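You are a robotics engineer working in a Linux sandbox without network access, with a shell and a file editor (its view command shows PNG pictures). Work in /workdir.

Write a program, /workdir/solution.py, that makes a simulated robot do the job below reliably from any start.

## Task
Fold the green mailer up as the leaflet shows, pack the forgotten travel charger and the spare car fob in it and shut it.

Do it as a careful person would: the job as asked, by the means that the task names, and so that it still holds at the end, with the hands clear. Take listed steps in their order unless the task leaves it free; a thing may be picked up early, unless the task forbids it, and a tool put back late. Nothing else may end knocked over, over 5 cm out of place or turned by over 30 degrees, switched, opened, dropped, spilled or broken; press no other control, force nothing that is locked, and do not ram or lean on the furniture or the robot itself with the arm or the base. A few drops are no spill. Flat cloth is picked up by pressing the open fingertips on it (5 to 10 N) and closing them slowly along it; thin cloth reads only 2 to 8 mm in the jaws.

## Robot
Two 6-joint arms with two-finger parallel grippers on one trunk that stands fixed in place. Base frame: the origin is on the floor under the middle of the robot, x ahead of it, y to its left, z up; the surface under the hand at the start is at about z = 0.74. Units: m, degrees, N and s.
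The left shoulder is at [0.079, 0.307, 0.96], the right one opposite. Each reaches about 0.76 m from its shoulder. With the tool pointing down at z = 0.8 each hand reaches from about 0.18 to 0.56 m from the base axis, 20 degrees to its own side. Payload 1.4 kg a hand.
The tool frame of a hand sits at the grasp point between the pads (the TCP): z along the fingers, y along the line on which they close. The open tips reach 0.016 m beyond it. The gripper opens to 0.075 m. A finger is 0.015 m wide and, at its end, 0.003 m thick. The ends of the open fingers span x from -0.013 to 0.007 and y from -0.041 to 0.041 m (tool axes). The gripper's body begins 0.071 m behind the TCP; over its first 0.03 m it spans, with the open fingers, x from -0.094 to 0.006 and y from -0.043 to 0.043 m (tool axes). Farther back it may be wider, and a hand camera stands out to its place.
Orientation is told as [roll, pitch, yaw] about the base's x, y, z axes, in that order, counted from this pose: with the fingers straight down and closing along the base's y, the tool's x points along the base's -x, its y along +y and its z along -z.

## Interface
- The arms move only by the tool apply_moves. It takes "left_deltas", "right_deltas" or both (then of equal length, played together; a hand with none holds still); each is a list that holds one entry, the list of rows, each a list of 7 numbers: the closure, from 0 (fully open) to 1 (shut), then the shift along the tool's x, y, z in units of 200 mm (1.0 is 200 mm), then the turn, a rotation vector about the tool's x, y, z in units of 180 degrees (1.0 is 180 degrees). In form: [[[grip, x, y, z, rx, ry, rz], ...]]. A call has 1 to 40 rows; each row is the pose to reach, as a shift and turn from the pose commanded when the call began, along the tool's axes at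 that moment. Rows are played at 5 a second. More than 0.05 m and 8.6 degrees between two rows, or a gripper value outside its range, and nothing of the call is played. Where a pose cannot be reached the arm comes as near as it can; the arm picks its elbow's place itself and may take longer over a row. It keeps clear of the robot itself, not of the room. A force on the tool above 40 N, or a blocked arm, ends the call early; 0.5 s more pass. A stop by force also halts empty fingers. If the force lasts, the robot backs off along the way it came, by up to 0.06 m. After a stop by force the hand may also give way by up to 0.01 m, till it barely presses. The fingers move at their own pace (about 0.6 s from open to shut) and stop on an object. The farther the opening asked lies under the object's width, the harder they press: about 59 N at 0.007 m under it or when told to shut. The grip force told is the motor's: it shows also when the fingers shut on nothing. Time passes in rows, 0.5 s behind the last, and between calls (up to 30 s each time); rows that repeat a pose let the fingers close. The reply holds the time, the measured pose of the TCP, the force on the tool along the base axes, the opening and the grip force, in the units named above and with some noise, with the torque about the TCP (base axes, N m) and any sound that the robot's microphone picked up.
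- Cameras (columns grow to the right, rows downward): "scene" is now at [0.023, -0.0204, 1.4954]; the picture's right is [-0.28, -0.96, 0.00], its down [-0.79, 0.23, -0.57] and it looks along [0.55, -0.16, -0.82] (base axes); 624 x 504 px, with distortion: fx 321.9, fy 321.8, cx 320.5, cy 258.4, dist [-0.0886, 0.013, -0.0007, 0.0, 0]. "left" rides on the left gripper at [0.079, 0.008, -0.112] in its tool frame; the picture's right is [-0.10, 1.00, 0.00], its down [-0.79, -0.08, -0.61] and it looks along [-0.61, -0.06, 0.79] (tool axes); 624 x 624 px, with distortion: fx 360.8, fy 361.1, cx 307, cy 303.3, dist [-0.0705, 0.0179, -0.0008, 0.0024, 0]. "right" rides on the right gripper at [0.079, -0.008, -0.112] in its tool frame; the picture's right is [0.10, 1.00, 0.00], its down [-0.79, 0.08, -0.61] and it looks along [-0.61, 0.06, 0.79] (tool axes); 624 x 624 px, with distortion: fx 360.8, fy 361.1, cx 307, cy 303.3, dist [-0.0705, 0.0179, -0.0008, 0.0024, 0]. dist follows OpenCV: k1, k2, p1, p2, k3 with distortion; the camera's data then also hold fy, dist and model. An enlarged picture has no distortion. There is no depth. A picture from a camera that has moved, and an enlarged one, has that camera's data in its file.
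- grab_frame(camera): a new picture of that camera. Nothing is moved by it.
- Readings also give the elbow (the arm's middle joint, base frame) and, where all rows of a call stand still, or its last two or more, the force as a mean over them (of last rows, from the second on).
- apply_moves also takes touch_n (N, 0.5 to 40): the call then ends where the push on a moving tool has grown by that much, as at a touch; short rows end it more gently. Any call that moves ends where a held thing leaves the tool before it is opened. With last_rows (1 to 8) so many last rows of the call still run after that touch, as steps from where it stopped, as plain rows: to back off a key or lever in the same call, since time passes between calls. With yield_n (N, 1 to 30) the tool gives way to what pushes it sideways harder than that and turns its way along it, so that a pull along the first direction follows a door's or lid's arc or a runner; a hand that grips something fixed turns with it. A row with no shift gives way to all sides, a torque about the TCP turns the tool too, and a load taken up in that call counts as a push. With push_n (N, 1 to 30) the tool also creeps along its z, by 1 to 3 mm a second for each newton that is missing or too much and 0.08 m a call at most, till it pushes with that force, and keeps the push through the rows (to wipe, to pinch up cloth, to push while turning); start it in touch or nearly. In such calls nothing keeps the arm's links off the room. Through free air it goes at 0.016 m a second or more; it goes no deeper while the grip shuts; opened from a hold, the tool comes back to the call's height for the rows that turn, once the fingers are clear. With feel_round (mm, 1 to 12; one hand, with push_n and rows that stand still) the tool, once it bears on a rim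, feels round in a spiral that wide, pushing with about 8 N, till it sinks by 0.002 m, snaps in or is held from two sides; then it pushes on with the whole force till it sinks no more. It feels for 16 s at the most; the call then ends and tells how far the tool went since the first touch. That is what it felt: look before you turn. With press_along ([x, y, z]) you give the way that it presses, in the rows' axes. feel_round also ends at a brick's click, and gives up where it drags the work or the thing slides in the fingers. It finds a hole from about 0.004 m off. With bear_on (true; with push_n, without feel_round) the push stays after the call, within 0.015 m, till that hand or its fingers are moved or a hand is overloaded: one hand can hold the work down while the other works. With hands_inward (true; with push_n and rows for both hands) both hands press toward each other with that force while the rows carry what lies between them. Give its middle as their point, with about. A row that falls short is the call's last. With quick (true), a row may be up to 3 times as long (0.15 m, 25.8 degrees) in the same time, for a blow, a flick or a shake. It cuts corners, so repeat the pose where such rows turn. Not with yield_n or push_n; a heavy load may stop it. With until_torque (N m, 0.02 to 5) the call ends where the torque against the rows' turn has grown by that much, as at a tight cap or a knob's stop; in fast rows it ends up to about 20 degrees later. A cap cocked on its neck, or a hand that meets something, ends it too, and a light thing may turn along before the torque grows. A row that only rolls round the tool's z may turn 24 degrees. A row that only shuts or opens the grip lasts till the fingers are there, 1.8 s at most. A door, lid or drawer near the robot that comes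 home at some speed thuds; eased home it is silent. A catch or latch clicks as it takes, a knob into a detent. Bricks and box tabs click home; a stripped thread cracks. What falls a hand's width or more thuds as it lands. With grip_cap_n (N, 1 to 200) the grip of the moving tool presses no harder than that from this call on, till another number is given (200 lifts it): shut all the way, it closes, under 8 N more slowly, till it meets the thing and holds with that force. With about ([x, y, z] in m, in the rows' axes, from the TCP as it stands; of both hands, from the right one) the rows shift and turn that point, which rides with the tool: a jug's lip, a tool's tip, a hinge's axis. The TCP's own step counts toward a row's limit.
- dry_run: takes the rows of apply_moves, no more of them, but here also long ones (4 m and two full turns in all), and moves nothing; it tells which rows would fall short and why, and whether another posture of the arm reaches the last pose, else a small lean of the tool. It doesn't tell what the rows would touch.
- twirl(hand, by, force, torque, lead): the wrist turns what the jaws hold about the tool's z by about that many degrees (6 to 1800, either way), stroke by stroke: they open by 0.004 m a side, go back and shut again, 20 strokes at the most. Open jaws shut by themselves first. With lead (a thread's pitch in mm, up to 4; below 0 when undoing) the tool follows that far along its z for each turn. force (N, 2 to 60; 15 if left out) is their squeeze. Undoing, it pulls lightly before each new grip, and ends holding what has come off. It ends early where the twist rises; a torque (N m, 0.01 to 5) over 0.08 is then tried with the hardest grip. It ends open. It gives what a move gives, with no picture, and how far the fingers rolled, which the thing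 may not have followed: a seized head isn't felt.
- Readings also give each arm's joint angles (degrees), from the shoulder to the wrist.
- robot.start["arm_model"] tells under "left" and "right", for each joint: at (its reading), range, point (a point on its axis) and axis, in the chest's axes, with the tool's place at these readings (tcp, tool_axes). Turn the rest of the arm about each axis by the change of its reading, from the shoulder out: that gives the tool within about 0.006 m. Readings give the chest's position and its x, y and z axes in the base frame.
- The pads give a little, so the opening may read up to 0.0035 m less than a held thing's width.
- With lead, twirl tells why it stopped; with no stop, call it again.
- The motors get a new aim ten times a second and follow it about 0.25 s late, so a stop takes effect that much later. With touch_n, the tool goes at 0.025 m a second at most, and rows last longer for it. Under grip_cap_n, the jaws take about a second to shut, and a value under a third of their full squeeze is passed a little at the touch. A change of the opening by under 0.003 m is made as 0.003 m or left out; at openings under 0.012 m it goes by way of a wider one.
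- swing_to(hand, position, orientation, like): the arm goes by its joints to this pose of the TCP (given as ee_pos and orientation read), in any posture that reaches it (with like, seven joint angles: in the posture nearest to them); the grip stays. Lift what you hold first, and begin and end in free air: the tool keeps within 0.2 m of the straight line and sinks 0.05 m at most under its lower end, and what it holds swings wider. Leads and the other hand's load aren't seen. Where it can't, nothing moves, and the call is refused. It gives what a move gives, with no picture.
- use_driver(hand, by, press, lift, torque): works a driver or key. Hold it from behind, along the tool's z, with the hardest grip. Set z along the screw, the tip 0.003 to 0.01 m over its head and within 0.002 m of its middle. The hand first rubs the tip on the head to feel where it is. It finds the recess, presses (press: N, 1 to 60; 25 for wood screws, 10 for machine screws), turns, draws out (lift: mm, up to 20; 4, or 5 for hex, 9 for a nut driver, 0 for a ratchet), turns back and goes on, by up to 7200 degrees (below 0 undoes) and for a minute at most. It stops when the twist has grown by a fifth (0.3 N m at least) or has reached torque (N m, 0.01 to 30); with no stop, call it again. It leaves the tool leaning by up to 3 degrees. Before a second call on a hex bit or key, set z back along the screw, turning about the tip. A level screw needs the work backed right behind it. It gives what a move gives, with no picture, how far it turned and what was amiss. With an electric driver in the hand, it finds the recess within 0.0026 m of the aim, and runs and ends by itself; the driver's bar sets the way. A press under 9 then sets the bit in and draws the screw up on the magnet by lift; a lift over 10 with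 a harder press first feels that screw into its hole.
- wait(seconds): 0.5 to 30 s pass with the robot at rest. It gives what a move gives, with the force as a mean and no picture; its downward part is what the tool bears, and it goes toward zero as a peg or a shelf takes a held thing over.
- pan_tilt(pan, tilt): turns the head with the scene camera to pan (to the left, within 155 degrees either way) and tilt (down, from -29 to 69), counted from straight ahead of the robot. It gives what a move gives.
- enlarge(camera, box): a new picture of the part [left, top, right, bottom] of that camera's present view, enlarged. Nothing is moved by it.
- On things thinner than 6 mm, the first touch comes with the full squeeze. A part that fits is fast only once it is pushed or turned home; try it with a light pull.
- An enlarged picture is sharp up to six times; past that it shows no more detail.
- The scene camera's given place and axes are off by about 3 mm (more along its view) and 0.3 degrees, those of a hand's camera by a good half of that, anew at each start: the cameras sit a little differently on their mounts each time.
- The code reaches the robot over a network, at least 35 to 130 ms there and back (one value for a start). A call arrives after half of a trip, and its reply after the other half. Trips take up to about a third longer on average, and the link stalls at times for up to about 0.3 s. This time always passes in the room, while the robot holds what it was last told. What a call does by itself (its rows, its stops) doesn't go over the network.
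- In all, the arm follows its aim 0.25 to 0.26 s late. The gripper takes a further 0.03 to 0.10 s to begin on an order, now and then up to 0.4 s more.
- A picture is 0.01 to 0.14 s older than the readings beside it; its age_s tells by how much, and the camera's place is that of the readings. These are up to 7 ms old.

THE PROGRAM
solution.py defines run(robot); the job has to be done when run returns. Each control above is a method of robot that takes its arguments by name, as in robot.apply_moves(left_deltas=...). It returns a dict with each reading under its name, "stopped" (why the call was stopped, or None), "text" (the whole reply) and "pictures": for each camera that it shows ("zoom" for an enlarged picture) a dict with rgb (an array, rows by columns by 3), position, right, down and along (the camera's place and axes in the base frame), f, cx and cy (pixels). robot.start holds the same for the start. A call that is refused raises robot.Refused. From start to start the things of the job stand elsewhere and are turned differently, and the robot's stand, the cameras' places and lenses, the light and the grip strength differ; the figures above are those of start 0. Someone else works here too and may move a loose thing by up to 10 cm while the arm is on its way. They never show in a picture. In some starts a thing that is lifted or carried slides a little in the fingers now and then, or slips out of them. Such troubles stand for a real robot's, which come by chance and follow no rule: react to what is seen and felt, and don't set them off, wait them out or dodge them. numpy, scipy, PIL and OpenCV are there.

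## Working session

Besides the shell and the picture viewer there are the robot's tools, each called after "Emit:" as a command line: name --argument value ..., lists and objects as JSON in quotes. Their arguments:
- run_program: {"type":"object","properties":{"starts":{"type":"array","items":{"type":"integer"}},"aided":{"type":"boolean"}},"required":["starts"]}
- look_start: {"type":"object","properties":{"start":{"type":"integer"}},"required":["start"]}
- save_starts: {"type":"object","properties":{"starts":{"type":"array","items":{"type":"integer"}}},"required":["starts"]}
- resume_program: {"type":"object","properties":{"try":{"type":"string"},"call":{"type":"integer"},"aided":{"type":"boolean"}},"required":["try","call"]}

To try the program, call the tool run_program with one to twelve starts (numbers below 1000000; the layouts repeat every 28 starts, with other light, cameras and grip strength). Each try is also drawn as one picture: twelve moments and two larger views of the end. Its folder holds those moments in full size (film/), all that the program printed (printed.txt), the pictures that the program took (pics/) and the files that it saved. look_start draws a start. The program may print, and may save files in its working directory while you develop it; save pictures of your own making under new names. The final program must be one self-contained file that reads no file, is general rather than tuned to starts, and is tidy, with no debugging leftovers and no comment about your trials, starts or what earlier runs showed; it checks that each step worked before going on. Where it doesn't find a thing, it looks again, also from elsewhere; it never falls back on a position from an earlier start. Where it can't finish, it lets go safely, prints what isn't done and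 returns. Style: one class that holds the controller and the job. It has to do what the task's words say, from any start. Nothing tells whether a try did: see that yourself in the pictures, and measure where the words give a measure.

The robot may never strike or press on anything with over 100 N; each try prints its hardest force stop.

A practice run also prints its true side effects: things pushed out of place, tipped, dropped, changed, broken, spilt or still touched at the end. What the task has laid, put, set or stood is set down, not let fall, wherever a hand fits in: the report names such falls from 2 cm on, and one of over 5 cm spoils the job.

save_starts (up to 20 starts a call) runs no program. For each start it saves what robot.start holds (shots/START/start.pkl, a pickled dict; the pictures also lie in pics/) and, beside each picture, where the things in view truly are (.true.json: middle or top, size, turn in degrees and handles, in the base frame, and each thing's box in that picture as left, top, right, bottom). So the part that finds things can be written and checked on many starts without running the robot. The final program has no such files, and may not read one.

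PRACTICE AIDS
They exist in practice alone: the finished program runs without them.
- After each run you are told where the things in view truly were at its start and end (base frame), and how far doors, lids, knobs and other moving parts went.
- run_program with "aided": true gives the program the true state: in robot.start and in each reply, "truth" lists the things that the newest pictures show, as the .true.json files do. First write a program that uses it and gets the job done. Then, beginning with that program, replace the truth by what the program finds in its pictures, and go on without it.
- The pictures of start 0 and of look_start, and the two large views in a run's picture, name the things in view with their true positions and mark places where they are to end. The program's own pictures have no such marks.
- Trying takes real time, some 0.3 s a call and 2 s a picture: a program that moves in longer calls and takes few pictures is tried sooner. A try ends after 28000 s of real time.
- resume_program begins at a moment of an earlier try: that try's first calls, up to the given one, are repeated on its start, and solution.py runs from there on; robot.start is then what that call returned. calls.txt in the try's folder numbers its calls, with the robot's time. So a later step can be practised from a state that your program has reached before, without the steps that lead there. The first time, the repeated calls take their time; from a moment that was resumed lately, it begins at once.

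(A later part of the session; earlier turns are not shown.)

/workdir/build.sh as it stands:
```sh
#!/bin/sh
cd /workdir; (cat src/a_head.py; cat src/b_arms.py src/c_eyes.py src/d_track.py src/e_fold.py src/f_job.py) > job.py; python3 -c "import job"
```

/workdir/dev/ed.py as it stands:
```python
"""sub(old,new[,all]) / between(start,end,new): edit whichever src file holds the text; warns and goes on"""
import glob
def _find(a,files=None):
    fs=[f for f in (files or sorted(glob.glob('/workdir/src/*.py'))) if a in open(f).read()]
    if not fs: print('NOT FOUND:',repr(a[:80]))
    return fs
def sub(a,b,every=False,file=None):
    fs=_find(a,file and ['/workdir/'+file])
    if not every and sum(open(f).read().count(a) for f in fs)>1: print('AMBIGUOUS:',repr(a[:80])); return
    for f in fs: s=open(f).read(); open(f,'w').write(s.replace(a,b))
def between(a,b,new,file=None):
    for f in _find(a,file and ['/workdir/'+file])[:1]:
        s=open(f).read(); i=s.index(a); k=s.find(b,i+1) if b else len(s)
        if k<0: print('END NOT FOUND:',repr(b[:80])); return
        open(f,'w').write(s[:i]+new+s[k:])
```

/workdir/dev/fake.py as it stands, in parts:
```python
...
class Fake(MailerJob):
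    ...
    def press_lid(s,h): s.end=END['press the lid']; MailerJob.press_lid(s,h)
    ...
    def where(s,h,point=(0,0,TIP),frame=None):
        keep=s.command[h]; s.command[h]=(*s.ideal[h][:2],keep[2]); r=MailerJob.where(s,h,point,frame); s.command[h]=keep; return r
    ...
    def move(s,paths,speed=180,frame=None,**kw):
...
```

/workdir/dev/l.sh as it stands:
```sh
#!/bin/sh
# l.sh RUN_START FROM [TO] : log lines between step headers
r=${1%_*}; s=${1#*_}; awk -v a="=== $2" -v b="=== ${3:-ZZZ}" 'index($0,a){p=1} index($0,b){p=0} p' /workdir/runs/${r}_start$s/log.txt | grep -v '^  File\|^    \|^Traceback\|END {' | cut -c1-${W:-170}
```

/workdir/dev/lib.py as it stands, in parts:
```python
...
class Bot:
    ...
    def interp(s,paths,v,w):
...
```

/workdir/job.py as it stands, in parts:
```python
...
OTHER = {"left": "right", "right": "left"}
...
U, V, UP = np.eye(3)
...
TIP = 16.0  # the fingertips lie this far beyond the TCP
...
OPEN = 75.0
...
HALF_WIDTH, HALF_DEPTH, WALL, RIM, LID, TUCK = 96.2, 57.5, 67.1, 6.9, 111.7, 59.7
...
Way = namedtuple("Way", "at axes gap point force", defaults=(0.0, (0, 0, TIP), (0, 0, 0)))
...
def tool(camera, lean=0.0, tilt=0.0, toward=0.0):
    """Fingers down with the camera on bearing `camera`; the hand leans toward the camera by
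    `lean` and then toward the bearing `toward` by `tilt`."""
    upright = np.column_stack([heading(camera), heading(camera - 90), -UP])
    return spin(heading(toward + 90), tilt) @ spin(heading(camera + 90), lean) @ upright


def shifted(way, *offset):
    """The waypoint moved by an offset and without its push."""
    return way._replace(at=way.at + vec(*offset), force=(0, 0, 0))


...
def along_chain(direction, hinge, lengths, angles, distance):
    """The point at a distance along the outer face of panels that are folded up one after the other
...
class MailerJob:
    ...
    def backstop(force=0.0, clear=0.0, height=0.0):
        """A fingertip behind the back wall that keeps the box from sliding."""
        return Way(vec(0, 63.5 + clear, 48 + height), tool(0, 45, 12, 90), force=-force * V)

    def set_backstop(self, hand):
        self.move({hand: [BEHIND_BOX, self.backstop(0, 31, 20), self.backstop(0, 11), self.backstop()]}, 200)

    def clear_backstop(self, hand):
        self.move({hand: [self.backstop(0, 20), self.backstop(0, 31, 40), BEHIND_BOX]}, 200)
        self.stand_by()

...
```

```bash
cd /workdir; cat src/d_track.py; cat dev/wrap.py; cat mkdev.sh
```

```text
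    # ------------------------------------------------------------------ keeping track

    def glances(self):
        """Yields the usual view of the table, and then views with the head and the hands elsewhere."""
        yield self.grab()
        for pan, way in ((0, REST._replace(at=vec(300, 290, 290))), (30, REST), (-30, REST)):
            self.move(dict.fromkeys(HANDS, [way]), 230, AHEAD)
            self.call("pan_tilt", pan=pan, tilt=HEAD_TILT)
            view = self.grab()
            try:
                yield view
            finally:
                self.call("pan_tilt", pan=0, tilt=HEAD_TILT)

    def survey(self):
        """Finds the flat mailer and the free room on the table, and chooses where to fold."""
        self.rest()
        self.call("pan_tilt", pan=0, tilt=HEAD_TILT)
        self.mailer = next(filter(None, map(self.find_blank, self.glances())), None)
        if self.mailer is None:
            raise RuntimeError("no flat green mailer is to be seen")
        self.overview = self.grab()
        self.look()
        self.read_table(self.overview)
        self.lid_hand = "right" if abs(wrap(self.mailer["yaw"])) > 90 else "left"
        self.goal = {"x": np.clip(self.front_edge + 80, 385, 420), "y": 40 * SIDE[self.lid_hand],
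                     "yaw": -90 - 90 * SIDE[self.lid_hand]}

    def relocate(self):
        """Searches the whole picture for a mailer that may have moved far."""
        view = self.grab()
        for span in (130, 40):
            self.mailer = self.scan(view, self.mailer, {
                key: (self.mailer[key] - span * scale, self.mailer[key] + span * scale)
                for key, scale in (("x", 1), ("y", 1), ("yaw", 0.35))})

    def look(self, ranges=None):
        """Brings the mailer's state up to date. `ranges` names the creases that have been worked on."""
        ranges = {name: span for name, span in (ranges or {}).items() if name not in self.fixed}
        for again in (False, True):
            if again:
                self.relocate()
            corners = np.vstack(self.outlines(self.mailer))
            view = self.enlarge(np.vstack([corners + (35, 35, 20), corners - (35, 35, 0)]))
            loose = [name for name in CREASES if name not in self.fixed]
            state = {**self.mailer, **{name: 0.0 for name in loose if abs(self.mailer[name]) < 5}}
            spread = {"x": 10, "y": 10, "yaw": 3}
            spread.update({name: 2.5 if state[name] == 0 else 6 for name in loose})
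            spread.update(dict.fromkeys(ranges, 8))
            state = self.scan(view, state, ranges)
            state = self.refine(view, state, spread)[0]
            state = self.scan(view, state, ranges)
            state, _, support = self.refine(view, state, spread)
            plain = (self.silhouette(view, state) > 0) & ~self.label_pixels(view, state)
            wood_share = cv2.morphologyEx(view["warm"], cv2.MORPH_OPEN, np.ones((7, 7)))[plain].mean()
            if wood_share < 0.08 and sum(support.values()) > 25:
                self.mailer = state
                return
        raise RuntimeError("the mailer does not look as it should")

    def look_from_side(self, hand):
        """Reads the angles of the lid and the tuck flap with a hand's camera, as the head sees the flap badly."""
        self.move({hand: [SIDE_VIEW] * 2})
        view = self.hand_view(hand)
        self.stand_by(hand)
        state = self.scan(view, {**self.mailer, **dict.fromkeys(CAMERA_SHIFT + CAMERA_TURN, 0.0)}, {"tuck": (20, 120)})
        state = self.refine(view, state, {**dict.fromkeys(CAMERA_SHIFT, 4), **dict.fromkeys(CAMERA_TURN, 1),
                                          "lid": 5, "tuck": 10})[0]
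        self.mailer.update(lid=state["lid"] + 1, tuck=state["tuck"])

    def apart(self, frame):
        """How far the mailer is from a frame, and how far it is turned from it."""
        return (np.hypot(frame["x"] - self.mailer["x"], frame["y"] - self.mailer["y"]),
                abs(wrap(frame["yaw"] - self.mailer["yaw"])))

    def near_goal(self, distance, angle):
        return all(np.less(self.apart(self.goal), (distance, angle)))

    def toward_goal(self, share):
        """The mailer's state a share of the way to its goal."""
        way = {key: self.goal[key] - self.mailer[key] for key in ("x", "y", "yaw")}
        way["yaw"] = wrap(way["yaw"])
        return {**self.mailer, **{key: self.mailer[key] + share * part for key, part in way.items()}}

    def find_item(self, name):
        """Looks for an item on the table: its place as a frame with u along its length."""
        self.rest()
        for view in self.glances():
            for middle in self.item_candidates(view, name)[:4]:
                close = self.enlarge(middle + 70 * np.array([U, V, -U, -V]), view)
                frame, match = self.fit_item(close, name, {"x": middle[0], "y": middle[1], "yaw": 0})
                if match > 0.75:
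                    return frame
        raise RuntimeError(f"the {name} is not to be seen")

    # ------------------------------------------------------------------ handling the items

    def clearance(self):
        """How far each cell of the table is from where the mailer and the hands still have to go."""
        xs, ys = self.cells[..., 0] - self.goal["x"], np.abs(self.cells[..., 1])
        needed = np.hypot(xs, ys) < 130
        if len(self.rolled) < 2:
            needed = (np.hypot(xs, (ys - 20).clip(0)) < 245) | ((np.abs(xs - 30) < 80) & (ys < 410))
        needed = needed.astype(np.uint8)
        for share in np.linspace(0, 1, 9):
            for outline in self.outlines(self.toward_goal(share)):
                cv2.fillPoly(needed, [((outline - self.cells[0, 0])[:, 1::-1] / 4).astype(np.int32)], 1)
        return 4 * cv2.distanceTransform(1 - needed, cv2.DIST_L2, 5)

    @staticmethod
    def hover(way):
        return shifted(backed(way, 30), 0, 0, 75)

    def grasp(self, hand, frame, lean=30, skew=0):
        """The waypoint in an item's frame at which a hand can take it by its long sides, or None."""
        options = []
        for camera in (skew, skew + 180):
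            grip = Way(7 * UP, tool(camera, lean), OPEN)
            way = self.placed(hand, grip, frame)
            lens = way.at + way.axes @ (79, 0, -128)
            if lens[1] > 185 and min(self.plan(hand, w)[1] for w in (way, self.hover(way))) > 5:
                options.append((np.linalg.norm((lens - SHOULDER)[:2]), grip))
        return min(options, key=lambda option: option[0], default=(0, None))[1]

    def take(self, hand, name, frame, grip):
        """Aims at an item with the hand's camera and grips it. Returns the waypoint of the grip."""
        self.move({hand: [self.hover(self.placed(hand, grip, frame))] * 3}, 230, AHEAD)
        frame, match = self.fit_item(self.hand_view(hand), name, frame, 8)
        if match < 0.65:
            raise RuntimeError(f"the {name} is no longer where it was seen")
        way = self.placed(hand, grip, frame)
        self.move({hand: [shifted(backed(way, 20), 0, 0, 20), backed(way, 20), way]}, 100, AHEAD)
        if self.where(hand, frame=AHEAD).at[2] > way.at[2] + 7:
            raise RuntimeError(f"the fingers did not get down beside the {name}")
        way = way._replace(gap=0)
        self.move({hand: [way]}, frame=AHEAD, squeeze=ITEM_GRIP)
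        if min(abs(self.width(hand) + 1 - side) for side in ITEMS[name][:2] if side < 60) > 5:
            raise RuntimeError(f"the jaws did not shut on the {name}'s sides")
        self.loads[hand] = way
        return way

    def set_down(self, hand, way, frame):
        """Lowers the held item till it bears on what is under it, and lets go."""
        self.move({hand: [way._replace(force=-2 * UP)] * 2}, 60, frame, squeeze=ITEM_GRIP)
        way = way._replace(gap=self.width(hand) + 11)
        self.move({hand: [way] * 3 + [shifted(way, 0, -5, 105)]}, 130, frame, squeeze=ITEM_GRIP)
        del self.loads[hand]

    def park(self, name, frame):
        """Carries an item low over the table to the nearest spot that is out of the way and easy to reach."""
        hands = sorted(HANDS, key=lambda hand: SIDE[hand] * (frame["y"] + 60))
        choices = ((hand, lean, skew) for hand in hands for skew in (0, -15, 15, -30, 30, -45, 45)
                   for lean in (30, 45, 10) if self.grasp(hand, frame, lean, skew))
        hand, lean, skew = next(choices, (None, 0, 0))
        if hand is None:
            raise RuntimeError(f"the {name} is out of reach")
        spots = self.cells[::3, ::3][(np.minimum(self.clearance() - 62, self.room - 55) > 0)[::3, ::3]]
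        outward = spots[:, :2] - (SHOULDER[1], -SIDE[hand] * SHOULDER[0])
        distance = np.linalg.norm(outward, axis=1)
        cost = np.hypot(spots[:, 0] - frame["x"], spots[:, 1] - frame["y"]) + np.abs(distance - 400).clip(70)
        cost[(distance > 540) | (distance < 300) | (SIDE[hand] * spots[:, 1] > -150)] = np.inf
        places = ({"x": spots[k, 0], "y": spots[k, 1], "yaw": bearing(outward[k])}
                  for k in np.argsort(cost)[:60] if np.isfinite(cost[k]))
        place = next((place for place in places if self.grasp(hand, place) and self.grasp(hand, place, lean)), None)
        if place is None:
            raise RuntimeError(f"there is no free spot for the {name}")
        source = self.take(hand, name, frame, self.grasp(hand, frame, lean, skew))
        target = self.placed(hand, self.grasp(hand, place, lean), place)._replace(gap=0)
        self.move({hand: [shifted(source, 0, 0, 16), shifted(target, 0, 0, 16)]}, 150, AHEAD, squeeze=ITEM_GRIP)
        self.set_down(hand, target, AHEAD)

    def make_handy(self, name):
        """Sees to it that an item lies out of the way and easy to take. Returns the hand for it and its frame."""
        for _ in range(3):
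            frame = self.find_item(name)
            hand = "left" if frame["y"] > 0 else "right"
            cell = (vec(frame["y"], frame["x"]) - self.cells[0, 0, 1::-1]) / 4
            if self.sample(self.clearance(), cell[None], 99)[0] > 45 and self.grasp(hand, frame):
                return hand, frame
            self.park(name, frame)
        raise RuntimeError(f"the {name} does not stay out of the way")

    def pack(self, name):
        """Sets an item on the box's floor, the charger to the left and the fob to the right."""
        self.release()
        if self.is_packed(name):
            return
        hand, frame = self.make_handy(name)
        source = self.take(hand, name, frame, self.grasp(hand, frame))
        place = Way(vec(31 * SIDE[hand] * (1 if name == "fob" else -1), 4, 10), tool(-90, 30))
        lifted, beside = shifted(source, 0, 0, 16), self.placed(hand, place._replace(at=vec(240, -25, 25)))
        aside = shifted(lifted, max(beside.at[0] - lifted.at[0], 0), 0, 0)
        self.move({hand: [lifted, aside, beside]}, 170, AHEAD, squeeze=ITEM_GRIP)
        self.look()
        self.move({hand: [place._replace(at=vec(160, -12, 25)), place._replace(at=vec(145, -8, 96)),
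                          shifted(place, 0, -10, 86), shifted(place, 0, 0, 25)]}, 150, squeeze=ITEM_GRIP)
        self.set_down(hand, place, None)
        self.stand_by(hand)
        self.look()
        if not self.is_packed(name):
            raise RuntimeError(f"the {name} is not to be seen in the box")

    def is_packed(self, name):
        """Whether the item shows on the box's floor."""
        axes, origin = self.panel_frames(self.mailer)["base"]
        floor = np.array([(u, v, 15) for u in range(-78, 79, 3) for v in range(-22, 50, 3)]) @ axes.T + origin
        view = self.enlarge(floor)
        pixels = self.project(view, floor)
        brightness = (self.sample(view["rgb"], pixels) / view["wood"]).max(axis=1)
        alike = (brightness > 0.6 if name == "charger" else brightness < 0.45) & (self.sample(view["green"], pixels) < 0.5)
        return 9 * alike.sum() > 0.36 * ITEMS[name][0] * ITEMS[name][1]



# ---------------- dev wrapper
import pickle,time,glob,traceback
np.set_printoptions(precision=1,suppress=True,linewidth=220)
TN={'front wall':'front','back wall':'back','lid':'lid','tuck flap':'tuck'}
for _h in HANDS: TN.update({f'{_h} front ear':f'{_h} front ear',f'{_h} back ear':f'{_h} back ear',f'{_h} lid wing':f'{_h} wing',f'{_h} outer wall':f'{_h} outer',f'{_h} wall top':f'{_h} rim',f'{_h} inner wall':f'{_h} inner'})
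def short(n): return ''.join(w[0] for w in n.split()).upper()
class Done(BaseException): pass
class Dev(MailerJob):
    def __init__(s,robot,resume=None,until=None):
        s.f=open('log.txt','w',buffering=1); s.n=0; s.t0=time.time(); s.truth={}; s.items={}; s.meta=[]; s.until=until; s.skip=None; s.shown={}
        if resume:
            ds=[pickle.load(open(f,'rb')) for r in resume.split() for f in glob.glob(f'/workdir/runs/{r}*/state_*.pkl')]
            key=lambda d:abs(d['reading']['t']-robot.start['t'])+sum(100*np.abs(np.subtract(d['reading'][h+'_ee_pos'],robot.start[h+'_ee_pos'])).sum() for h in HANDS)
            d=min(ds,key=key); print('resume mismatch %.2f'%key(d),file=s.f); s.skip=d.pop('what'); s.__dict__.update(d); s.robot=robot; s.rolled=d.get('rolled',set()); s.held=s.held and Hold(*s.held[:2],Way(*s.held[2]),s.held[3])
        else: MailerJob.__init__(s,robot)
        s.note(robot.start)
    def say(s,*a): print(f"[{s.n} t{s.reading['t']:.0f}]",*a,file=s.f)
    def note(s,r):
        for t in r.get('truth') or []:
            if t['name']=='green mailer': s.truth.update(x=1000*t['centre'][0],y=1000*t['centre'][1],yaw=t['yaw'],tilt=t['tilt'])
            elif t['name'][13:] in TN: s.truth[TN[t['name'][13:]]]=t['now']
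            elif t['name'].split()[-1] in ITEMS: s.items[t['name'].split()[-1]]=vec(1000*t['centre'][0],1000*t['centre'][1],t['yaw'],1000*t['centre'][2]-740)
    def call(s,name,**kw):
        s.n+=1; r=MailerJob.call(s,name,**kw); s.note(r)
        for x in r.get('text','').split('\n'):
            if any(w in x for w in('of reach','short','heard','stopped')): s.say('  !!',x[:200])
        return r
    def changes(s):
        o=''
        for k,v in s.truth.items():
            if abs(v-s.shown.get(k,0))>=1.5: o+=f' {short(k) if k in CREASES else k}{v:.0f}'; s.shown[k]=v
        for k,v in s.items.items():
            if np.abs(wrap(v-s.shown.get(k,v))).max()>=2: o+=f' {k}{np.round(v).astype(int).tolist()}'; s.shown[k]=v
            s.shown.setdefault(k,v)
        return o
    def move(s,paths,speed=180,frame=None,**k):
        try: MailerJob.move(s,paths,speed,frame,**k)
        finally:
            o=''
            for h,p in paths.items():
                w=s.where(h,p[-1].point,frame); i=lambda v:str(np.round(v).astype(int).tolist()).replace(' ','')
                o+=f" {h[0]}{i(p[-1].at)} e{i(w.at-p[-1].at)} F{i(s.reading[h+'_ft_force'])}"+(f' w{s.width(h):.1f}' if abs(s.width(h)-p[-1].gap)>1.5 else '')
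            s.say(o,'|',s.changes())
    def report(s,tag):
        m,t=s.mailer,s.truth
        o=' '.join(f"{k}{m[k]:.0f}({wrap(m[k]-t.get(k,m[k])):+.1f})" for k in('x','y','yaw'))
        s.say(tag,o,' '.join(f"{short(k)}{m[k]:.0f}({m[k]-t.get(k,m[k]):+.0f})" for k in CREASES if k not in s.fixed and (abs(m[k])>3 or abs(t.get(k,0))>3)))
    def look(s,ranges=None):
        before=dict(s.mailer); t=time.process_time()
        try: MailerJob.look(s,ranges)
        finally: s.meta.append(dict(n=s.n,before=before,ranges=ranges,fixed=set(s.fixed),truth=dict(s.truth),after=dict(s.mailer),wood=dict(s.wood))); s.report(f'LOOK({time.process_time()-t:.1f}s)')
    def relocate(s): MailerJob.relocate(s); s.report('RELOCATE')
    def read_table(s,v): MailerJob.read_table(s,v); s.say('table',s.front_edge,s.back_limit)
    def fit_item(s,v,n,*a):
        f,q=MailerJob.fit_item(s,v,n,*a); p=vec(*f.values()); d=p-s.items.get(n,np.r_[p,0])[:3]; d[2]=(d[2]+90)%180-90; s.say('item',n,p,'err',d,f'{q:.2f}'); return f,q
    def sight_blank(s,h):
        k=len(s.sightings[h]); MailerJob.sight_blank(s,h)
        if len(s.sightings[h])==k: s.say('no sighting',h)
    def fit_errors(s,h):
        m=MailerJob.fit_errors(s,h); s.last_fit=getattr(s,'last_fit',{}); s.last_fit[h]=(s.errors[h].copy(),m); return m
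    def calibrate(s,p):
        try: MailerJob.calibrate(s,p)
        finally:
            for h,(e,m) in getattr(s,'last_fit',{}).items(): s.say('cal',h,e,'misfit',m)
    def feel_table(s,h,w):
        z=s.errors[h][8]; MailerJob.feel_table(s,h,w); s.say('  table dz %.1f'%(s.errors[h][8]-z))
    def look_from_side(s,h): MailerJob.look_from_side(s,h); s.report('SIDE')
    def is_packed(s,n): r=MailerJob.is_packed(s,n); s.say('packed?',n,r,s.items.get(n)); return r
    def survey(s):
        if not s.skip: MailerJob.survey(s)
    def withdraw(s): s.say('WITHDRAW'); traceback.print_exc(limit=-3,file=s.f) if __import__('sys').exc_info()[0] else 0; MailerJob.withdraw(s)
    def attempt(s,step):
        if s.skip and step.what!=s.skip: return
        s.skip=None
        d=dict({k:v for k,v in s.__dict__.items() if k not in('robot','f','t0','meta','until','skip')},what=step.what)
        if s.held: d['held']=(*s.held[:2],tuple(s.held.way),s.held.frame)
        try: pickle.dump(d,open(f'state_{s.n}.pkl','wb'))
        except Exception as e: s.say('no state',e)
        s.say(f'=== {step.what} (wall {time.time()-s.t0:.0f})')
        if s.until and step.what.startswith(s.until): raise Done
        MailerJob.attempt(s,step)
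def run(robot):
    j=Dev(robot,**OPTIONS)
    try: j.run()
    except Done: pass
    except Exception: traceback.print_exc(file=j.f); print('DEV CRASH')
    finally: pickle.dump(j.meta,open('meta.pkl','wb')); j.say('END',j.truth,j.items,'wall %.0f'%(time.time()-j.t0))
#!/bin/sh
cd /workdir; ./build.sh && (cat job.py dev/wrap.py $2; echo "OPTIONS=dict($1)") > solution.py; python3 -c "import solution"
```

```bash
cd /workdir; ls runs | tail -20; W=190 dev/l.sh 055_112 "shut the lid" | head -90
```

```text
052_start26
053_start26
054_start1
054_start13
054_start17
054_start2
054_start20
054_start24
054_start4
054_start9
055_start112
055_start115
055_start117
055_start118
055_start119
055_start120
055_start122
055_start123
055_start124
055_start126
[438 t548] === shut the lid (wall 1385)
[440 t551]  l[0,55,212] e[-2,0,3] F[2,-1,1] | 
[442 t556]  l[0,-75,69] e[1,3,3] F[-1,1,2] |  x410 L74 T62 charger[415, 25, 179, 13] fob[411, -39, -2, 11]
[445 t563]  l[140,-44,200] e[1,0,-1] F[1,-1,0] |  L44 T49
[447 t565]  l[270,375,175] e[0,-1,0] F[-1,0,0] | 
[448 t565] LOOK(2.1s) x410(+0.4) y-4(+1.0) yaw-92(-0.1) F89(-1) B93(+4) L41(-2) T54(+5)
[450 t570]  r[186,-30,258] e[0,-1,1] F[-3,1,-1] | 
[453 t572]  r[270,375,175] e[0,-2,3] F[0,0,1] | 
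[453 t572] SIDE x410(+0.4) y-4(+1.0) yaw-92(-0.1) F89(-1) B93(+4) L43(-1) T49(+1)
[455 t577]  l[0,-90,157] e[-2,0,2] F[2,-2,0] | 
[457 t580]  r[0,64,48] e[2,0,-2] F[4,1,-1] | 
[459 t583]  l[0,-35,95] e[4,-5,-4] F[-4,1,2] r[0,64,48] e[1,1,1] F[5,1,0] |  x413 yaw-94 L46 T115 charger[420, 26, 177, 13] fob[414, -39, -4, 11]
[462 t593]  l[150,-96,175] e[1,0,-1] F[-1,0,1] r[0,64,48] e[1,1,1] F[2,0,1] |  L44
[464 t595]  r[160,100,120] e[1,-3,-4] F[1,0,0] |  T67
[466 t598]  l[270,375,175] e[-2,0,0] F[-3,1,-1] r[270,375,175] e[0,-1,0] F[2,0,0] | 
[467 t598] LOOK(2.3s) x413(+0.3) y-3(+0.8) yaw-94(-0.0) F89(-0) B93(+2) L42(-2) T54(-13)
[469 t602]  r[186,-30,258] e[2,-2,-1] F[0,-1,0] | 
[472 t604]  r[270,375,175] e[0,0,3] F[0,0,2] | 
[472 t604] SIDE x413(+0.3) y-3(+0.8) yaw-94(-0.0) F89(-0) B93(+2) L44(-0) T68(+1)
[474 t607]  l[0,-62,147] e[1,-1,0] F[0,-1,1] | 
[476 t610]  r[0,64,48] e[1,0,-2] F[3,1,0] | 
[478 t612]  l[0,-49,106] e[1,-5,-1] F[-5,2,4] r[0,64,48] e[0,-4,1] F[5,-1,2] |  yaw-96 L60 T100 fob[412, -39, -5, 11]
[480 t613]  l[0,-44,105] e[1,-9,-1] F[-6,3,4] r[0,64,48] e[0,-3,1] F[2,-2,2] |  F91 fob[414, -40, -5, 11]
[482 t614]  l[0,-42,96] e[-1,-8,1] F[-7,3,6] r[0,64,48] e[0,1,1] F[4,-1,0] |  x419 charger[426, 26, 174, 13] fob[418, -40, -6, 11]
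[484 t616]  l[0,-43,70] e[-13,-3,13] F[-5,0,4] r[0,64,48] e[0,12,3] F[5,-1,0] |  x428 y-8 yaw-94 charger[434, 23, 177, 13] fob[429, -44, -3, 11]
[486 t620]  l[150,-64,156] e[-1,1,-1] F[0,0,1] r[0,75,48] e[1,1,3] F[0,0,0] |  y-6 yaw-96 L41 charger[434, 25, 176, 13] fob[428, -42, -4, 11]
[488 t622]  r[160,100,120] e[0,0,-2] F[0,0,-1] |  T66
[490 t624]  l[270,375,175] e[-1,-1,0] F[-1,0,0] r[270,375,175] e[-3,-2,-1] F[-2,0,-2] | 
[491 t624] LOOK(2.4s) x428(-0.3) y-5(+1.0) yaw-96(+0.5) F90(-0) B93(+2) L39(-2) T54(-12)
[493 t629]  r[186,-30,258] e[0,-1,-2] F[0,0,0] | 
[496 t630]  r[270,375,175] e[-2,-1,2] F[1,0,1] | 
[496 t630] SIDE x428(-0.3) y-5(+1.0) yaw-96(+0.5) F90(-0) B93(+2) L40(-1) T67(+1)
[498 t633]  l[0,-57,156] e[-1,0,2] F[-1,1,1] | 
[500 t636]  r[0,64,48] e[2,0,-2] F[4,1,0] | 
[502 t639]  l[0,-49,106] e[3,-6,-4] F[-4,2,2] r[0,64,48] e[1,-3,0] F[7,-1,0] |  L65 T97
[504 t640]  l[0,-42,107] e[3,-9,-5] F[-5,2,3] r[0,64,48] e[2,-1,1] F[1,-2,1] |  x431 yaw-98 charger[438, 25, 174, 13] fob[430, -42, -6, 11]
[506 t641]  l[0,-40,99] e[0,-10,-2] F[-7,2,3] r[0,64,48] e[1,1,1] F[2,-1,2] |  x433 charger[440, 25, 174, 13] fob[433, -43, -6, 11]
[508 t642]  l[0,-40,72] e[-10,-4,11] F[-6,2,6] r[0,64,48] e[3,13,3] F[4,-2,1] |  x443 y-11 charger[450, 21, 175, 13] fob[444, -47, -4, 11]
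[510 t646]  l[150,-63,156] e[0,0,-1] F[0,-1,-1] r[0,76,48] e[2,2,1] F[1,-1,1] |  L42 fob[443, -47, -6, 11]
[512 t649]  r[160,100,120] e[0,0,-3] F[5,1,-1] |  T66
[514 t651]  l[270,375,175] e[-1,-2,-1] F[-3,0,-2] r[270,375,175] e[-2,0,-1] F[3,0,1] | 
[516 t651] RELOCATE x447(+3.2) y-7(+3.0) yaw-98(+0.4) F90(-1) B93(+2) L40(-2) T67(+1)
[517 t651] LOOK(5.8s) x443(-0.7) y-9(+0.7) yaw-98(+0.1) F90(-0) B93(+2) L39(-2) T81(+15)
[519 t659]  r[186,-30,258] e[0,1,-1] F[-2,0,-1] | 
[522 t660]  r[270,375,175] e[0,-2,3] F[0,1,1] | 
[522 t660] SIDE x443(-0.7) y-9(+0.7) yaw-98(+0.1) F90(-0) B93(+2) L41(-1) T68(+1)
[524 t664]  l[0,-57,154] e[0,1,0] F[0,0,1] | 
[526 t667]  r[0,64,48] e[1,-1,-2] F[3,1,0] | 
[528 t669]  l[0,-49,106] e[3,-7,-3] F[-4,2,3] r[0,64,48] e[1,-4,-1] F[-1,-3,0] |  yaw-100 L66 T95 charger[450, 22, 173, 13]
[530 t670]  l[0,-42,107] e[4,-8,-5] F[-8,4,2] r[0,64,48] e[1,-1,1] F[-1,-2,2] |  x447 charger[455, 22, 171, 13] fob[446, -48, -8, 11]
[532 t671]  l[0,-40,100] e[4,-10,-3] F[-7,3,4] r[0,64,48] e[1,1,1] F[2,-2,1] |  yaw-102 L69
[534 t672]  l[0,-41,74] e[-3,-5,7] F[-7,3,5] r[0,64,48] e[3,9,2] F[4,-2,1] |  x458 y-14 L72 T92 charger[466, 19, 170, 13] fob[455, -51, -9, 11]
[536 t676]  l[150,-66,156] e[0,-2,-3] F[0,-1,-1] r[0,73,48] e[1,2,2] F[-1,0,0] |  L42 T67
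[538 t679]  r[160,100,120] e[-2,-2,-1] F[3,0,-1] | 
[540 t681]  l[270,375,175] e[0,-1,0] F[-2,-1,-1] r[270,375,175] e[-2,0,0] F[2,0,0] | 
[541 t681] LOOK(1.7s) x458(-0.4) y-13(+0.9) yaw-102(-0.4) F90(-0) B93(+2) L40(-2) T71(+4)
[543 t684]  r[186,-30,258] e[2,-2,-2] F[1,-1,1] | 
[546 t686]  r[270,375,175] e[-2,-1,2] F[0,1,0] | 
[546 t686] SIDE x458(-0.4) y-13(+0.9) yaw-102(-0.4) F90(-0) B93(+2) L42(-0) T68(+1)
[548 t689]  l[0,-60,151] e[1,1,2] F[0,0,0] | 
[550 t692]  r[0,64,48] e[0,-1,-2] F[2,0,0] | 
[552 t694]  l[0,-49,106] e[4,-6,-2] F[-3,1,4] r[0,64,48] e[0,-3,0] F[3,-1,2] |  yaw-104 L64 T98
[554 t695]  l[0,-43,106] e[3,-9,-3] F[-4,2,2] r[0,64,48] e[-1,0,1] F[8,-1,0] |  x460 charger[468, 19, 169, 13] fob[457, -52, -10, 11]
[556 t696]  l[0,-39,98] e[0,-9,0] F[-5,3,3] r[0,64,48] e[1,4,1] F[-1,-2,1] |  x465 y-16 charger[474, 17, 169, 13] fob[462, -54, -11, 11]
[558 t698]  l[0,-40,70] e[-6,-4,9] F[-5,2,5] r[0,64,48] e[2,13,2] F[1,-2,0] |  x475 y-19 yaw-106 charger[485, 14, 167, 13] fob[470, -57, -12, 11]
[560 t702]  l[150,-63,156] e[1,-1,-1] F[-1,0,0] r[0,77,48] e[2,2,1] F[-1,0,1] |  L42 T67
[562 t704]  r[160,100,120] e[1,1,-4] F[4,0,-1] | 
[564 t707]  l[270,375,175] e[-1,-1,2] F[-1,0,1] r[270,375,175] e[-2,1,0] F[1,0,-1] | 
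[565 t707] LOOK(1.4s) x474(+0.1) y-18(+1.0) yaw-107(+0.1) F90(-0) B93(+2) L40(-2) T70(+4)
[567 t710]  r[186,-30,258] e[0,1,-1] F[-2,1,0] | 
[570 t712]  r[270,375,175] e[-2,2,3] F[2,-1,0] | 
[570 t712] SIDE x474(+0.1) y-18(+1.0) yaw-107(+0.1) F90(-0) B93(+2) L42(-1) T68(+2)
[572 t715]  l[0,-59,152] e[-1,0,0] F[0,0,0] | 
[574 t718]  r[0,64,48] e[1,0,-2] F[3,1,-1] | 
[576 t720]  l[0,-49,106] e[4,-7,-3] F[-3,1,5] r[0,64,48] e[1,-4,-1] F[2,-1,0] |  yaw-109 L66 T95 charger[485, 16, 165, 13] fob[469, -56, -14, 11]
[578 t721]  l[0,-41,107] e[6,-8,-4] F[-5,4,1] r[0,64,48] e[2,0,0] F[2,-2,1] |  x479 yaw-111 charger[491, 14, 162, 13] fob[472, -58, -16, 11]
[580 t722]  l[0,-40,99] e[6,-9,0] F[-6,5,4] r[0,64,48] e[2,1,0] F[3,-4,1] |  LI98 LR81 L68
[582 t724]  l[0,-42,71] e[1,-5,7] F[-6,6,7] r[0,64,48] e[4,9,1] F[5,-4,0] |  x489 y-23 yaw-114 L70 T93 charger[503, 11, 160, 13] fob[480, -61, -19, 11]
[584 t728]  l[150,-67,156] e[2,0,0] F[-2,1,0] r[0,72,48] e[3,3,2] F[-1,0,0] |  L42 T67
[586 t730]  r[160,100,120] e[-1,0,-1] F[2,0,0] | 
[588 t732]  l[270,375,175] e[-2,-1,2] F[-2,0,0] r[270,375,175] e[0,2,2] F[2,1,1] | 
[589 t732] LOOK(2.5s) x489(-0.6) y-22(+1.2) yaw-114(-0.1) F91(-0) B93(+2) L40(-2) T73(+6)
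[591 t737]  r[186,-30,258] e[0,1,2] F[1,-1,1] | 
[594 t739]  r[270,375,175] e[-2,-1,2] F[-1,0,-1] | 
[594 t739] SIDE x489(-0.6) y-22(+1.2) yaw-114(-0.1) F91(-0) B93(+2) L42(-1) T68(+2)
[596 t742]  l[0,-59,152] e[1,0,2] F[0,0,1] | 
[598 t745]  r[0,64,48] e[0,-1,-2] F[4,0,-1] | 
[600 t747]  l[0,-49,106] e[3,-7,-5] F[-2,2,2] r[0,64,48] e[0,-3,0] F[6,-1,1] |  yaw-116 L65 T97
[602 t748]  l[0,-41,109] e[6,-10,-5] F[-4,4,4] r[0,64,48] e[1,-2,0] F[3,-3,3] |  x492 yaw-118 L64 charger[506, 10, 157, 13] fob[480, -62, -22, 11]
[604 t750]  l[0,-40,100] e[6,-7,3] F[-5,4,4] r[0,64,48] e[1,1,1] F[7,-2,-1] |  x496 y-25 yaw-120 charger[512, 8, 155, 13] fob[483, -63, -23, 11]
```

```bash
cd /workdir; cp -r src tmp/src_055; PYTHONPATH=dev python3 - <<'X'
from ed import *
between('''    def tuck_in(self, hand):''','''    def press_lid(self, hand):''','''    @staticmethod
    def astride_tuck(lid, tuck, force=0.0, gap=OPEN, clear=0.0):
        """The near finger's pad that pushes on the tuck flap's face, with the far finger over the lid."""
        at, inward = along_chain(V, HALF_DEPTH, (WALL, LID), (90, lid, tuck), WALL + LID + 39)
        axes = tool(0, 42, np.interp(lid + tuck, (125, 158, 180), (0, 13, 31)), -90)
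        return Way(at - clear * inward, axes, gap, (5, gap / 2, TIP), force * inward)

    def tuck_in(self, hand):
        """Pushes the tuck flap in over the front wall, and the lid down till the flap stays inside. The arm
        gives way, so after each stage the finger's place is set right."""
        stop, lid, tuck = OTHER[hand], self.mailer["lid"], self.mailer["tuck"]
        ready = self.astride_tuck(lid, tuck, clear=35)
        self.move({hand: [shifted(ready, 150, 0, 20), ready, self.astride_tuck(lid, tuck, clear=8)]}, 200)
        self.set_backstop(stop)
        high, lag = np.clip(lid + 2, 44, 50), np.zeros(3)
        for stage in ((lid, tuck, 0.5), (high, 78, 1.6), (high, 88, 2.3), (high, 100, 2.9), (high + 1, 112, 3.4),
                      (53, 113, 3.5, 54), (60, 113, 3.5, 52), (68, 112, 3.4, 52)):
            way = self.astride_tuck(*stage)
            self.move({hand: [way._replace(at=way.at + lag)], stop: [self.backstop(0.9 * stage[2])]}, 55, glide=True)
            slid = max(self.where(stop).at[1] - self.backstop().at[1], 0) * V
            miss = (way.at + slid - self.where(hand, way.point).at) * (V + UP)
            lag = np.clip(lag + 0.8 * miss, -9, 9)
        eased = shifted(self.astride_tuck(68, 104, gap=52), *slid)
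        clear = shifted(eased, 0, -14, 6)._replace(gap=OPEN, point=(5, OPEN / 2, TIP))
        self.move({hand: [eased._replace(force=V), clear, shifted(clear, 0, 0, 65), shifted(clear, 150, 0, 80)],
                   stop: [self.backstop(1), self.backstop(0, slid[1])]}, 100, glide=True)
        self.clear_backstop(stop)

''')
X
./build.sh; sed -n 1,200p dev/fake.py
```

```text
"""offline run of job.py: kinematics only. usage: fake.py START[,START] [audit]"""
import sys,pickle,json,os,time
sys.path.insert(0,'/workdir'); sys.path.insert(0,'/workdir/dev')
from job import *
import job
from model import hand_pts,poly_d,tube
from scipy.spatial import cKDTree
np.set_printoptions(precision=0,suppress=True,linewidth=200)
class Robot:
    class Refused(Exception): pass
    def __init__(s,k): s.start=pickle.load(open(f'/workdir/shots/{k}/start.pkl','rb'))
END={'kink the front':{'front':11},'kink the tuck':{'tuck':12},'raise the back':{'back':78},'raise the front':{'front':84},'turn the mailer to':{'back':71},'bend the tuck':{'tuck':44},'lower':{'lid':48},'curl':{'tuck':63},'tuck the':{'lid':68,'tuck':104},'press the lid':{'lid':90,'tuck':90}}
class Fake(MailerJob):
    def __init__(s,k,audit=False):
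        MailerJob.__init__(s,Robot(k)); s.k=k; s.audit=audit; s.t=0; s.reading=dict(s.reading); s.w=2
        T={t['name'].split()[-1]:t for t in json.load(open(f'/workdir/shots/{k}/pics/000_scene.true.json'))['things']}
        if 'fob' not in T: T['fob']=dict(centre=[.5,-.55],yaw=30)
        f=lambda t:dict(x=1000*t['centre'][0],y=1000*t['centre'][1],yaw=t['yaw'])
        s.it={n:f(T[n]) for n in ITEMS}; s.m0=dict(dict.fromkeys(CREASES,0.),**f(T['mailer'])); s.packed=set(); s.q=dict(s.posture); s.low=(99,''); s.what=''; s.end={}; s.slow=False; s.log=[]
        s.scene=s.take_view('scene',s.reading['pictures']['scene']); s.cur=None; s.hits={}; s.n=0
    def call(s,name,**kw):
        s.t+=kw.get('seconds',.2); return dict(text='',stopped=None)
    def grab(s): return s.scene
    def find_blank(s,v): return dict(s.m0)
    def look(s,r=None):
        if r is not None: s.mailer.update(s.end)
    def relocate(s): pass
    def look_from_side(s,h): s.move({h:[SIDE_VIEW]}); s.stand_by(h)
    def train_lid(s,h): s.end=END['lower']; MailerJob.train_lid(s,h)
    def curl_tuck(s,h): s.end=END['curl']; MailerJob.curl_tuck(s,h)
    def tuck_in(s,h): s.end=END['tuck the']; MailerJob.tuck_in(s,h)
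    def press_lid(s,h): s.end=END['press the lid']; MailerJob.press_lid(s,h)
    def read_table(s,v):
        MailerJob.read_table(s,v); s.back_limit=max(665,s.front_edge+470); c=s.cells; s.room=np.minimum.reduce([c[...,0]-s.front_edge,s.back_limit-c[...,0],480-c[...,1],c[...,1]+580]).clip(0)
    def sight_blank(s,h): s.sightings[h].append(0)
    def fit_errors(s,h): return [0]*len(s.sightings[h])
    def find_item(s,n): s.rest(); s.cur=n; return s.it[n]
    def hand_view(s,h): pass
    def item_candidates(s,v,n): return []
    def fit_item(s,v,n,*a): return s.it[n],.9
    def take(s,h,n,*a):
        s.w=ITEMS[n][1]; R=a[1].axes; s.log.append(f'take {n[0]}{h[0]} cam{bearing(R[:,0]):.0f} lean{np.degrees(np.arccos(-R[2,2])):.0f} at({a[0]["x"]:.0f},{a[0]["y"]:.0f},{a[0]["yaw"]:.0f})'); return MailerJob.take(s,h,n,*a)
    def set_down(s,h,way,frame):
        if frame is None: s.packed.add(s.cur); s.it[s.cur]=dict(x=0,y=0,yaw=0)
        else:
            w=mirrored(way) if h=='left' else way; s.it[s.cur]=dict(x=w.at[1],y=-w.at[0],yaw=bearing(w.axes[:,0])-90); s.log.append(f'parked {vec(w.at[1],-w.at[0])}')
        MailerJob.set_down(s,h,way,frame); s.w=2
    def is_packed(s,n): return n in s.packed
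    def width(s,h): return 70 if s.what.startswith('kink') else s.w
    def read_pose(s,h): return s.command[h][:2] if hasattr(s,'command') else MailerJob.read_pose(s,h)
    def where(s,h,point=(0,0,TIP),frame=None):
        keep=s.command[h]; s.command[h]=(*s.ideal[h][:2],keep[2]); r=MailerJob.where(s,h,point,frame); s.command[h]=keep; return r
    def withdraw(s):
        if s.what: raise SystemError(s.what)
    def attempt(s,step):
        s.what=step.what; s.slow=False; s.n=0
        s.end=next((dict(v) for k,v in END.items() if step.what.startswith(k)),{})
        if step.what.endswith(('ear','wing')): s.end={step.what.split('the ')[1]:93}
        MailerJob.attempt(s,step)
        if s.audit: print(f'{s.t:.0f} {step.what}')
    def move(s,paths,speed=180,frame=None,**kw):
        if s.what.startswith('roll') and kw.get('partly') and 'squeeze' in kw: s.clicks+=2
        s.n+=1; s.ideal=getattr(s,'ideal',dict(s.command)); goals={}
        for h,p in paths.items():
            goals[h]=[]
            for w in p+p[-1:]*(max(map(len,paths.values()))-len(p)):
                q,m=s.plan(h,s.placed(h,w,frame)); s.joints_for(h,s.placed(h,w,frame))
                if m<3: print('  MARGIN',s.k,s.what,s.n,h,round(m),s.placed(h,w,frame).at,q)
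                if m<s.low[0]: s.low=(round(m),s.what,s.n)
                q=s.joints_for(h,s.placed(h,w._replace(force=(0,0,0)),frame)); goals[h].append((*s.forward(h,q)[:2],w.gap))
        s.goals=goals; s.speed=speed; MailerJob.move(s,paths,speed,frame,**kw)
    def play(s,goals,speed,**kw):
        rows={h:[] for h in goals}
        for leg in zip(*s.goals.values()):
            st=[s.ideal[h] for h in goals]; tr=[turn_of(a[1].T@g[1]) for a,g in zip(st,leg)]
            n=int(np.ceil(max(1,*(np.linalg.norm(t)/min(8,speed/10) for t in tr),*(5*np.linalg.norm(g[0]-a[0])/speed for a,g in zip(st,leg))))); s.t+=n*.2
            n*=2 if s.audit else 1
            for h,a,g,t in zip(goals,st,leg,tr):
                rows[h]+=[(a[0]+f*(g[0]-a[0]),a[1]@spin(t,f),g[2]) for f in np.arange(1,n+1)/n]; s.ideal[h]=g
        s.t+=.6
        for h in goals: s.command[h]=goals[h][-1]
        if speed<=120: s.slow=True
        hits={}; N=len(rows[h])
        def note(k,d,i):
            if k not in hits or d<hits[k][0]: hits[k]=(d,i)
        for i in range(N):
            C={}
            for h in HANDS:
                if h in rows:
                    keep=s.posture[h]; s.posture[h]=s.q[h]; q,m=s.inverse(h,*rows[h][i][:2]); s.posture[h]=keep
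                    if m<1: note(f'{h[0]}:IK',m,i)
                    if m>-99: s.q[h]=q
                C[h]=s.cloud(h,s.q[h],rows[h][i][2] if h in rows else s.ideal[h][2])
                if h not in rows: continue
                X,L=C[h]; k=(X[:,2]<900)&(X[:,2]>780)
                if k.any() and X[k,0].min()<165: note(h[0]+':plate',X[k,0].min()-150,i)
                j=np.where(np.isin(L,('tip','fin')),1e4,X[:,2]).argmin()
                if X[j,2]<748: note(f'{h[0]}:table/{L[j]}',X[j,2]-740,i)
                k=(X[:,2]<1050)&(np.abs(X[:,1])<200)
                if k.any() and X[k,0].max()>650: note(h[0]+':leaflet',665-X[k,0].max(),i)
                for n,f in s.it.items():
                    if n==s.cur and s.what.endswith((n,'way')): continue
                    d=np.linalg.norm((np.abs((X-(f['x'],f['y'],750))@spin(UP,f['yaw']))-vec(*ITEMS[n])/2).clip(0),axis=1).min()
                    if d<12: note(f'{h[0]}:{n}',d,i)
                if s.audit and s.mailer and speed>120:
                    for nm,(R,t) in s.panel_frames({**s.mailer,**(s.end if s.slow else {})}).items():
                        Y=(X-t)@R; k=np.abs(Y[:,2])<14
                        if not k.any(): continue
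                        d=np.hypot(poly_d(PANELS[nm][3][:,:2],Y[k,:2]),Y[k,2])-1.5
                        for part in set(L[k][d<8]): note(f'{h[0]}:{nm}/{part}',d[L[k]==part].min(),i)
            if np.linalg.norm(C['left'][0][0]-C['right'][0][0])<450:
                d,j=cKDTree(C['left'][0]).query(C['right'][0],distance_upper_bound=30); m=d.argmin()
                if d[m]<30: note(f"arms {C['left'][1][j[m]]}/{C['right'][1][m]}",d[m],i)
        if hits: print(f'  {s.k} {s.what} [{s.n}/{N}]',', '.join(f'{k} {d:.0f}@{i}' for k,(d,i) in hits.items()))
    HP={}
    def cloud(s,h,q,w):
        arm=s.arms[h]; turn,shift,P,W=np.eye(3),np.zeros(3),[],[]
        for p,a,c in zip(arm['points'],arm['axes'],q-arm['at']):
            P.append(turn@p+shift); W.append(turn@a); st=spin(a,c); shift,turn=shift+turn@(p-st@p),turn@st
        p,R=turn@arm['tcp']+shift,turn@arm['tool']; w=round(w/5)*5
        if w not in s.HP: X,L=hand_pts(w); k=(L!='wrist')|(X[:,2]>-170); s.HP[w]=(X[k],L[k])
        X,L=s.HP[w]
        if not s.audit: return p+X[::3]@R.T,L[::3]
        j5=p+R@vec(-44,0,-166); o=unit(P[4]-j5); T=lambda a,b,r:1000*tube(a/1000,b/1000,r/1000)
        parts=[('fore',T(P[2],P[3],36)),('j4',T(P[3]-45*W[3],P[3]+45*W[3],34)),('j45',T(P[3],j5,33)),('motor',T(j5,j5+85*o,33))]
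        return np.vstack([p+X@R.T]+[x for _,x in parts]),np.concatenate([L]+[[n]*len(x) for n,x in parts])
if __name__=='__main__':
    for k in (range(28) if sys.argv[1]=='all' else map(int,sys.argv[1].split(','))):
        j=Fake(k,len(sys.argv)>2)
        try: j.run()
        except SystemError as e: print('FAILED',k,e)
        print(k,'t%.0f'%j.t,'edge',j.front_edge,j.back_limit,j.low,j.log,flush=True)
```

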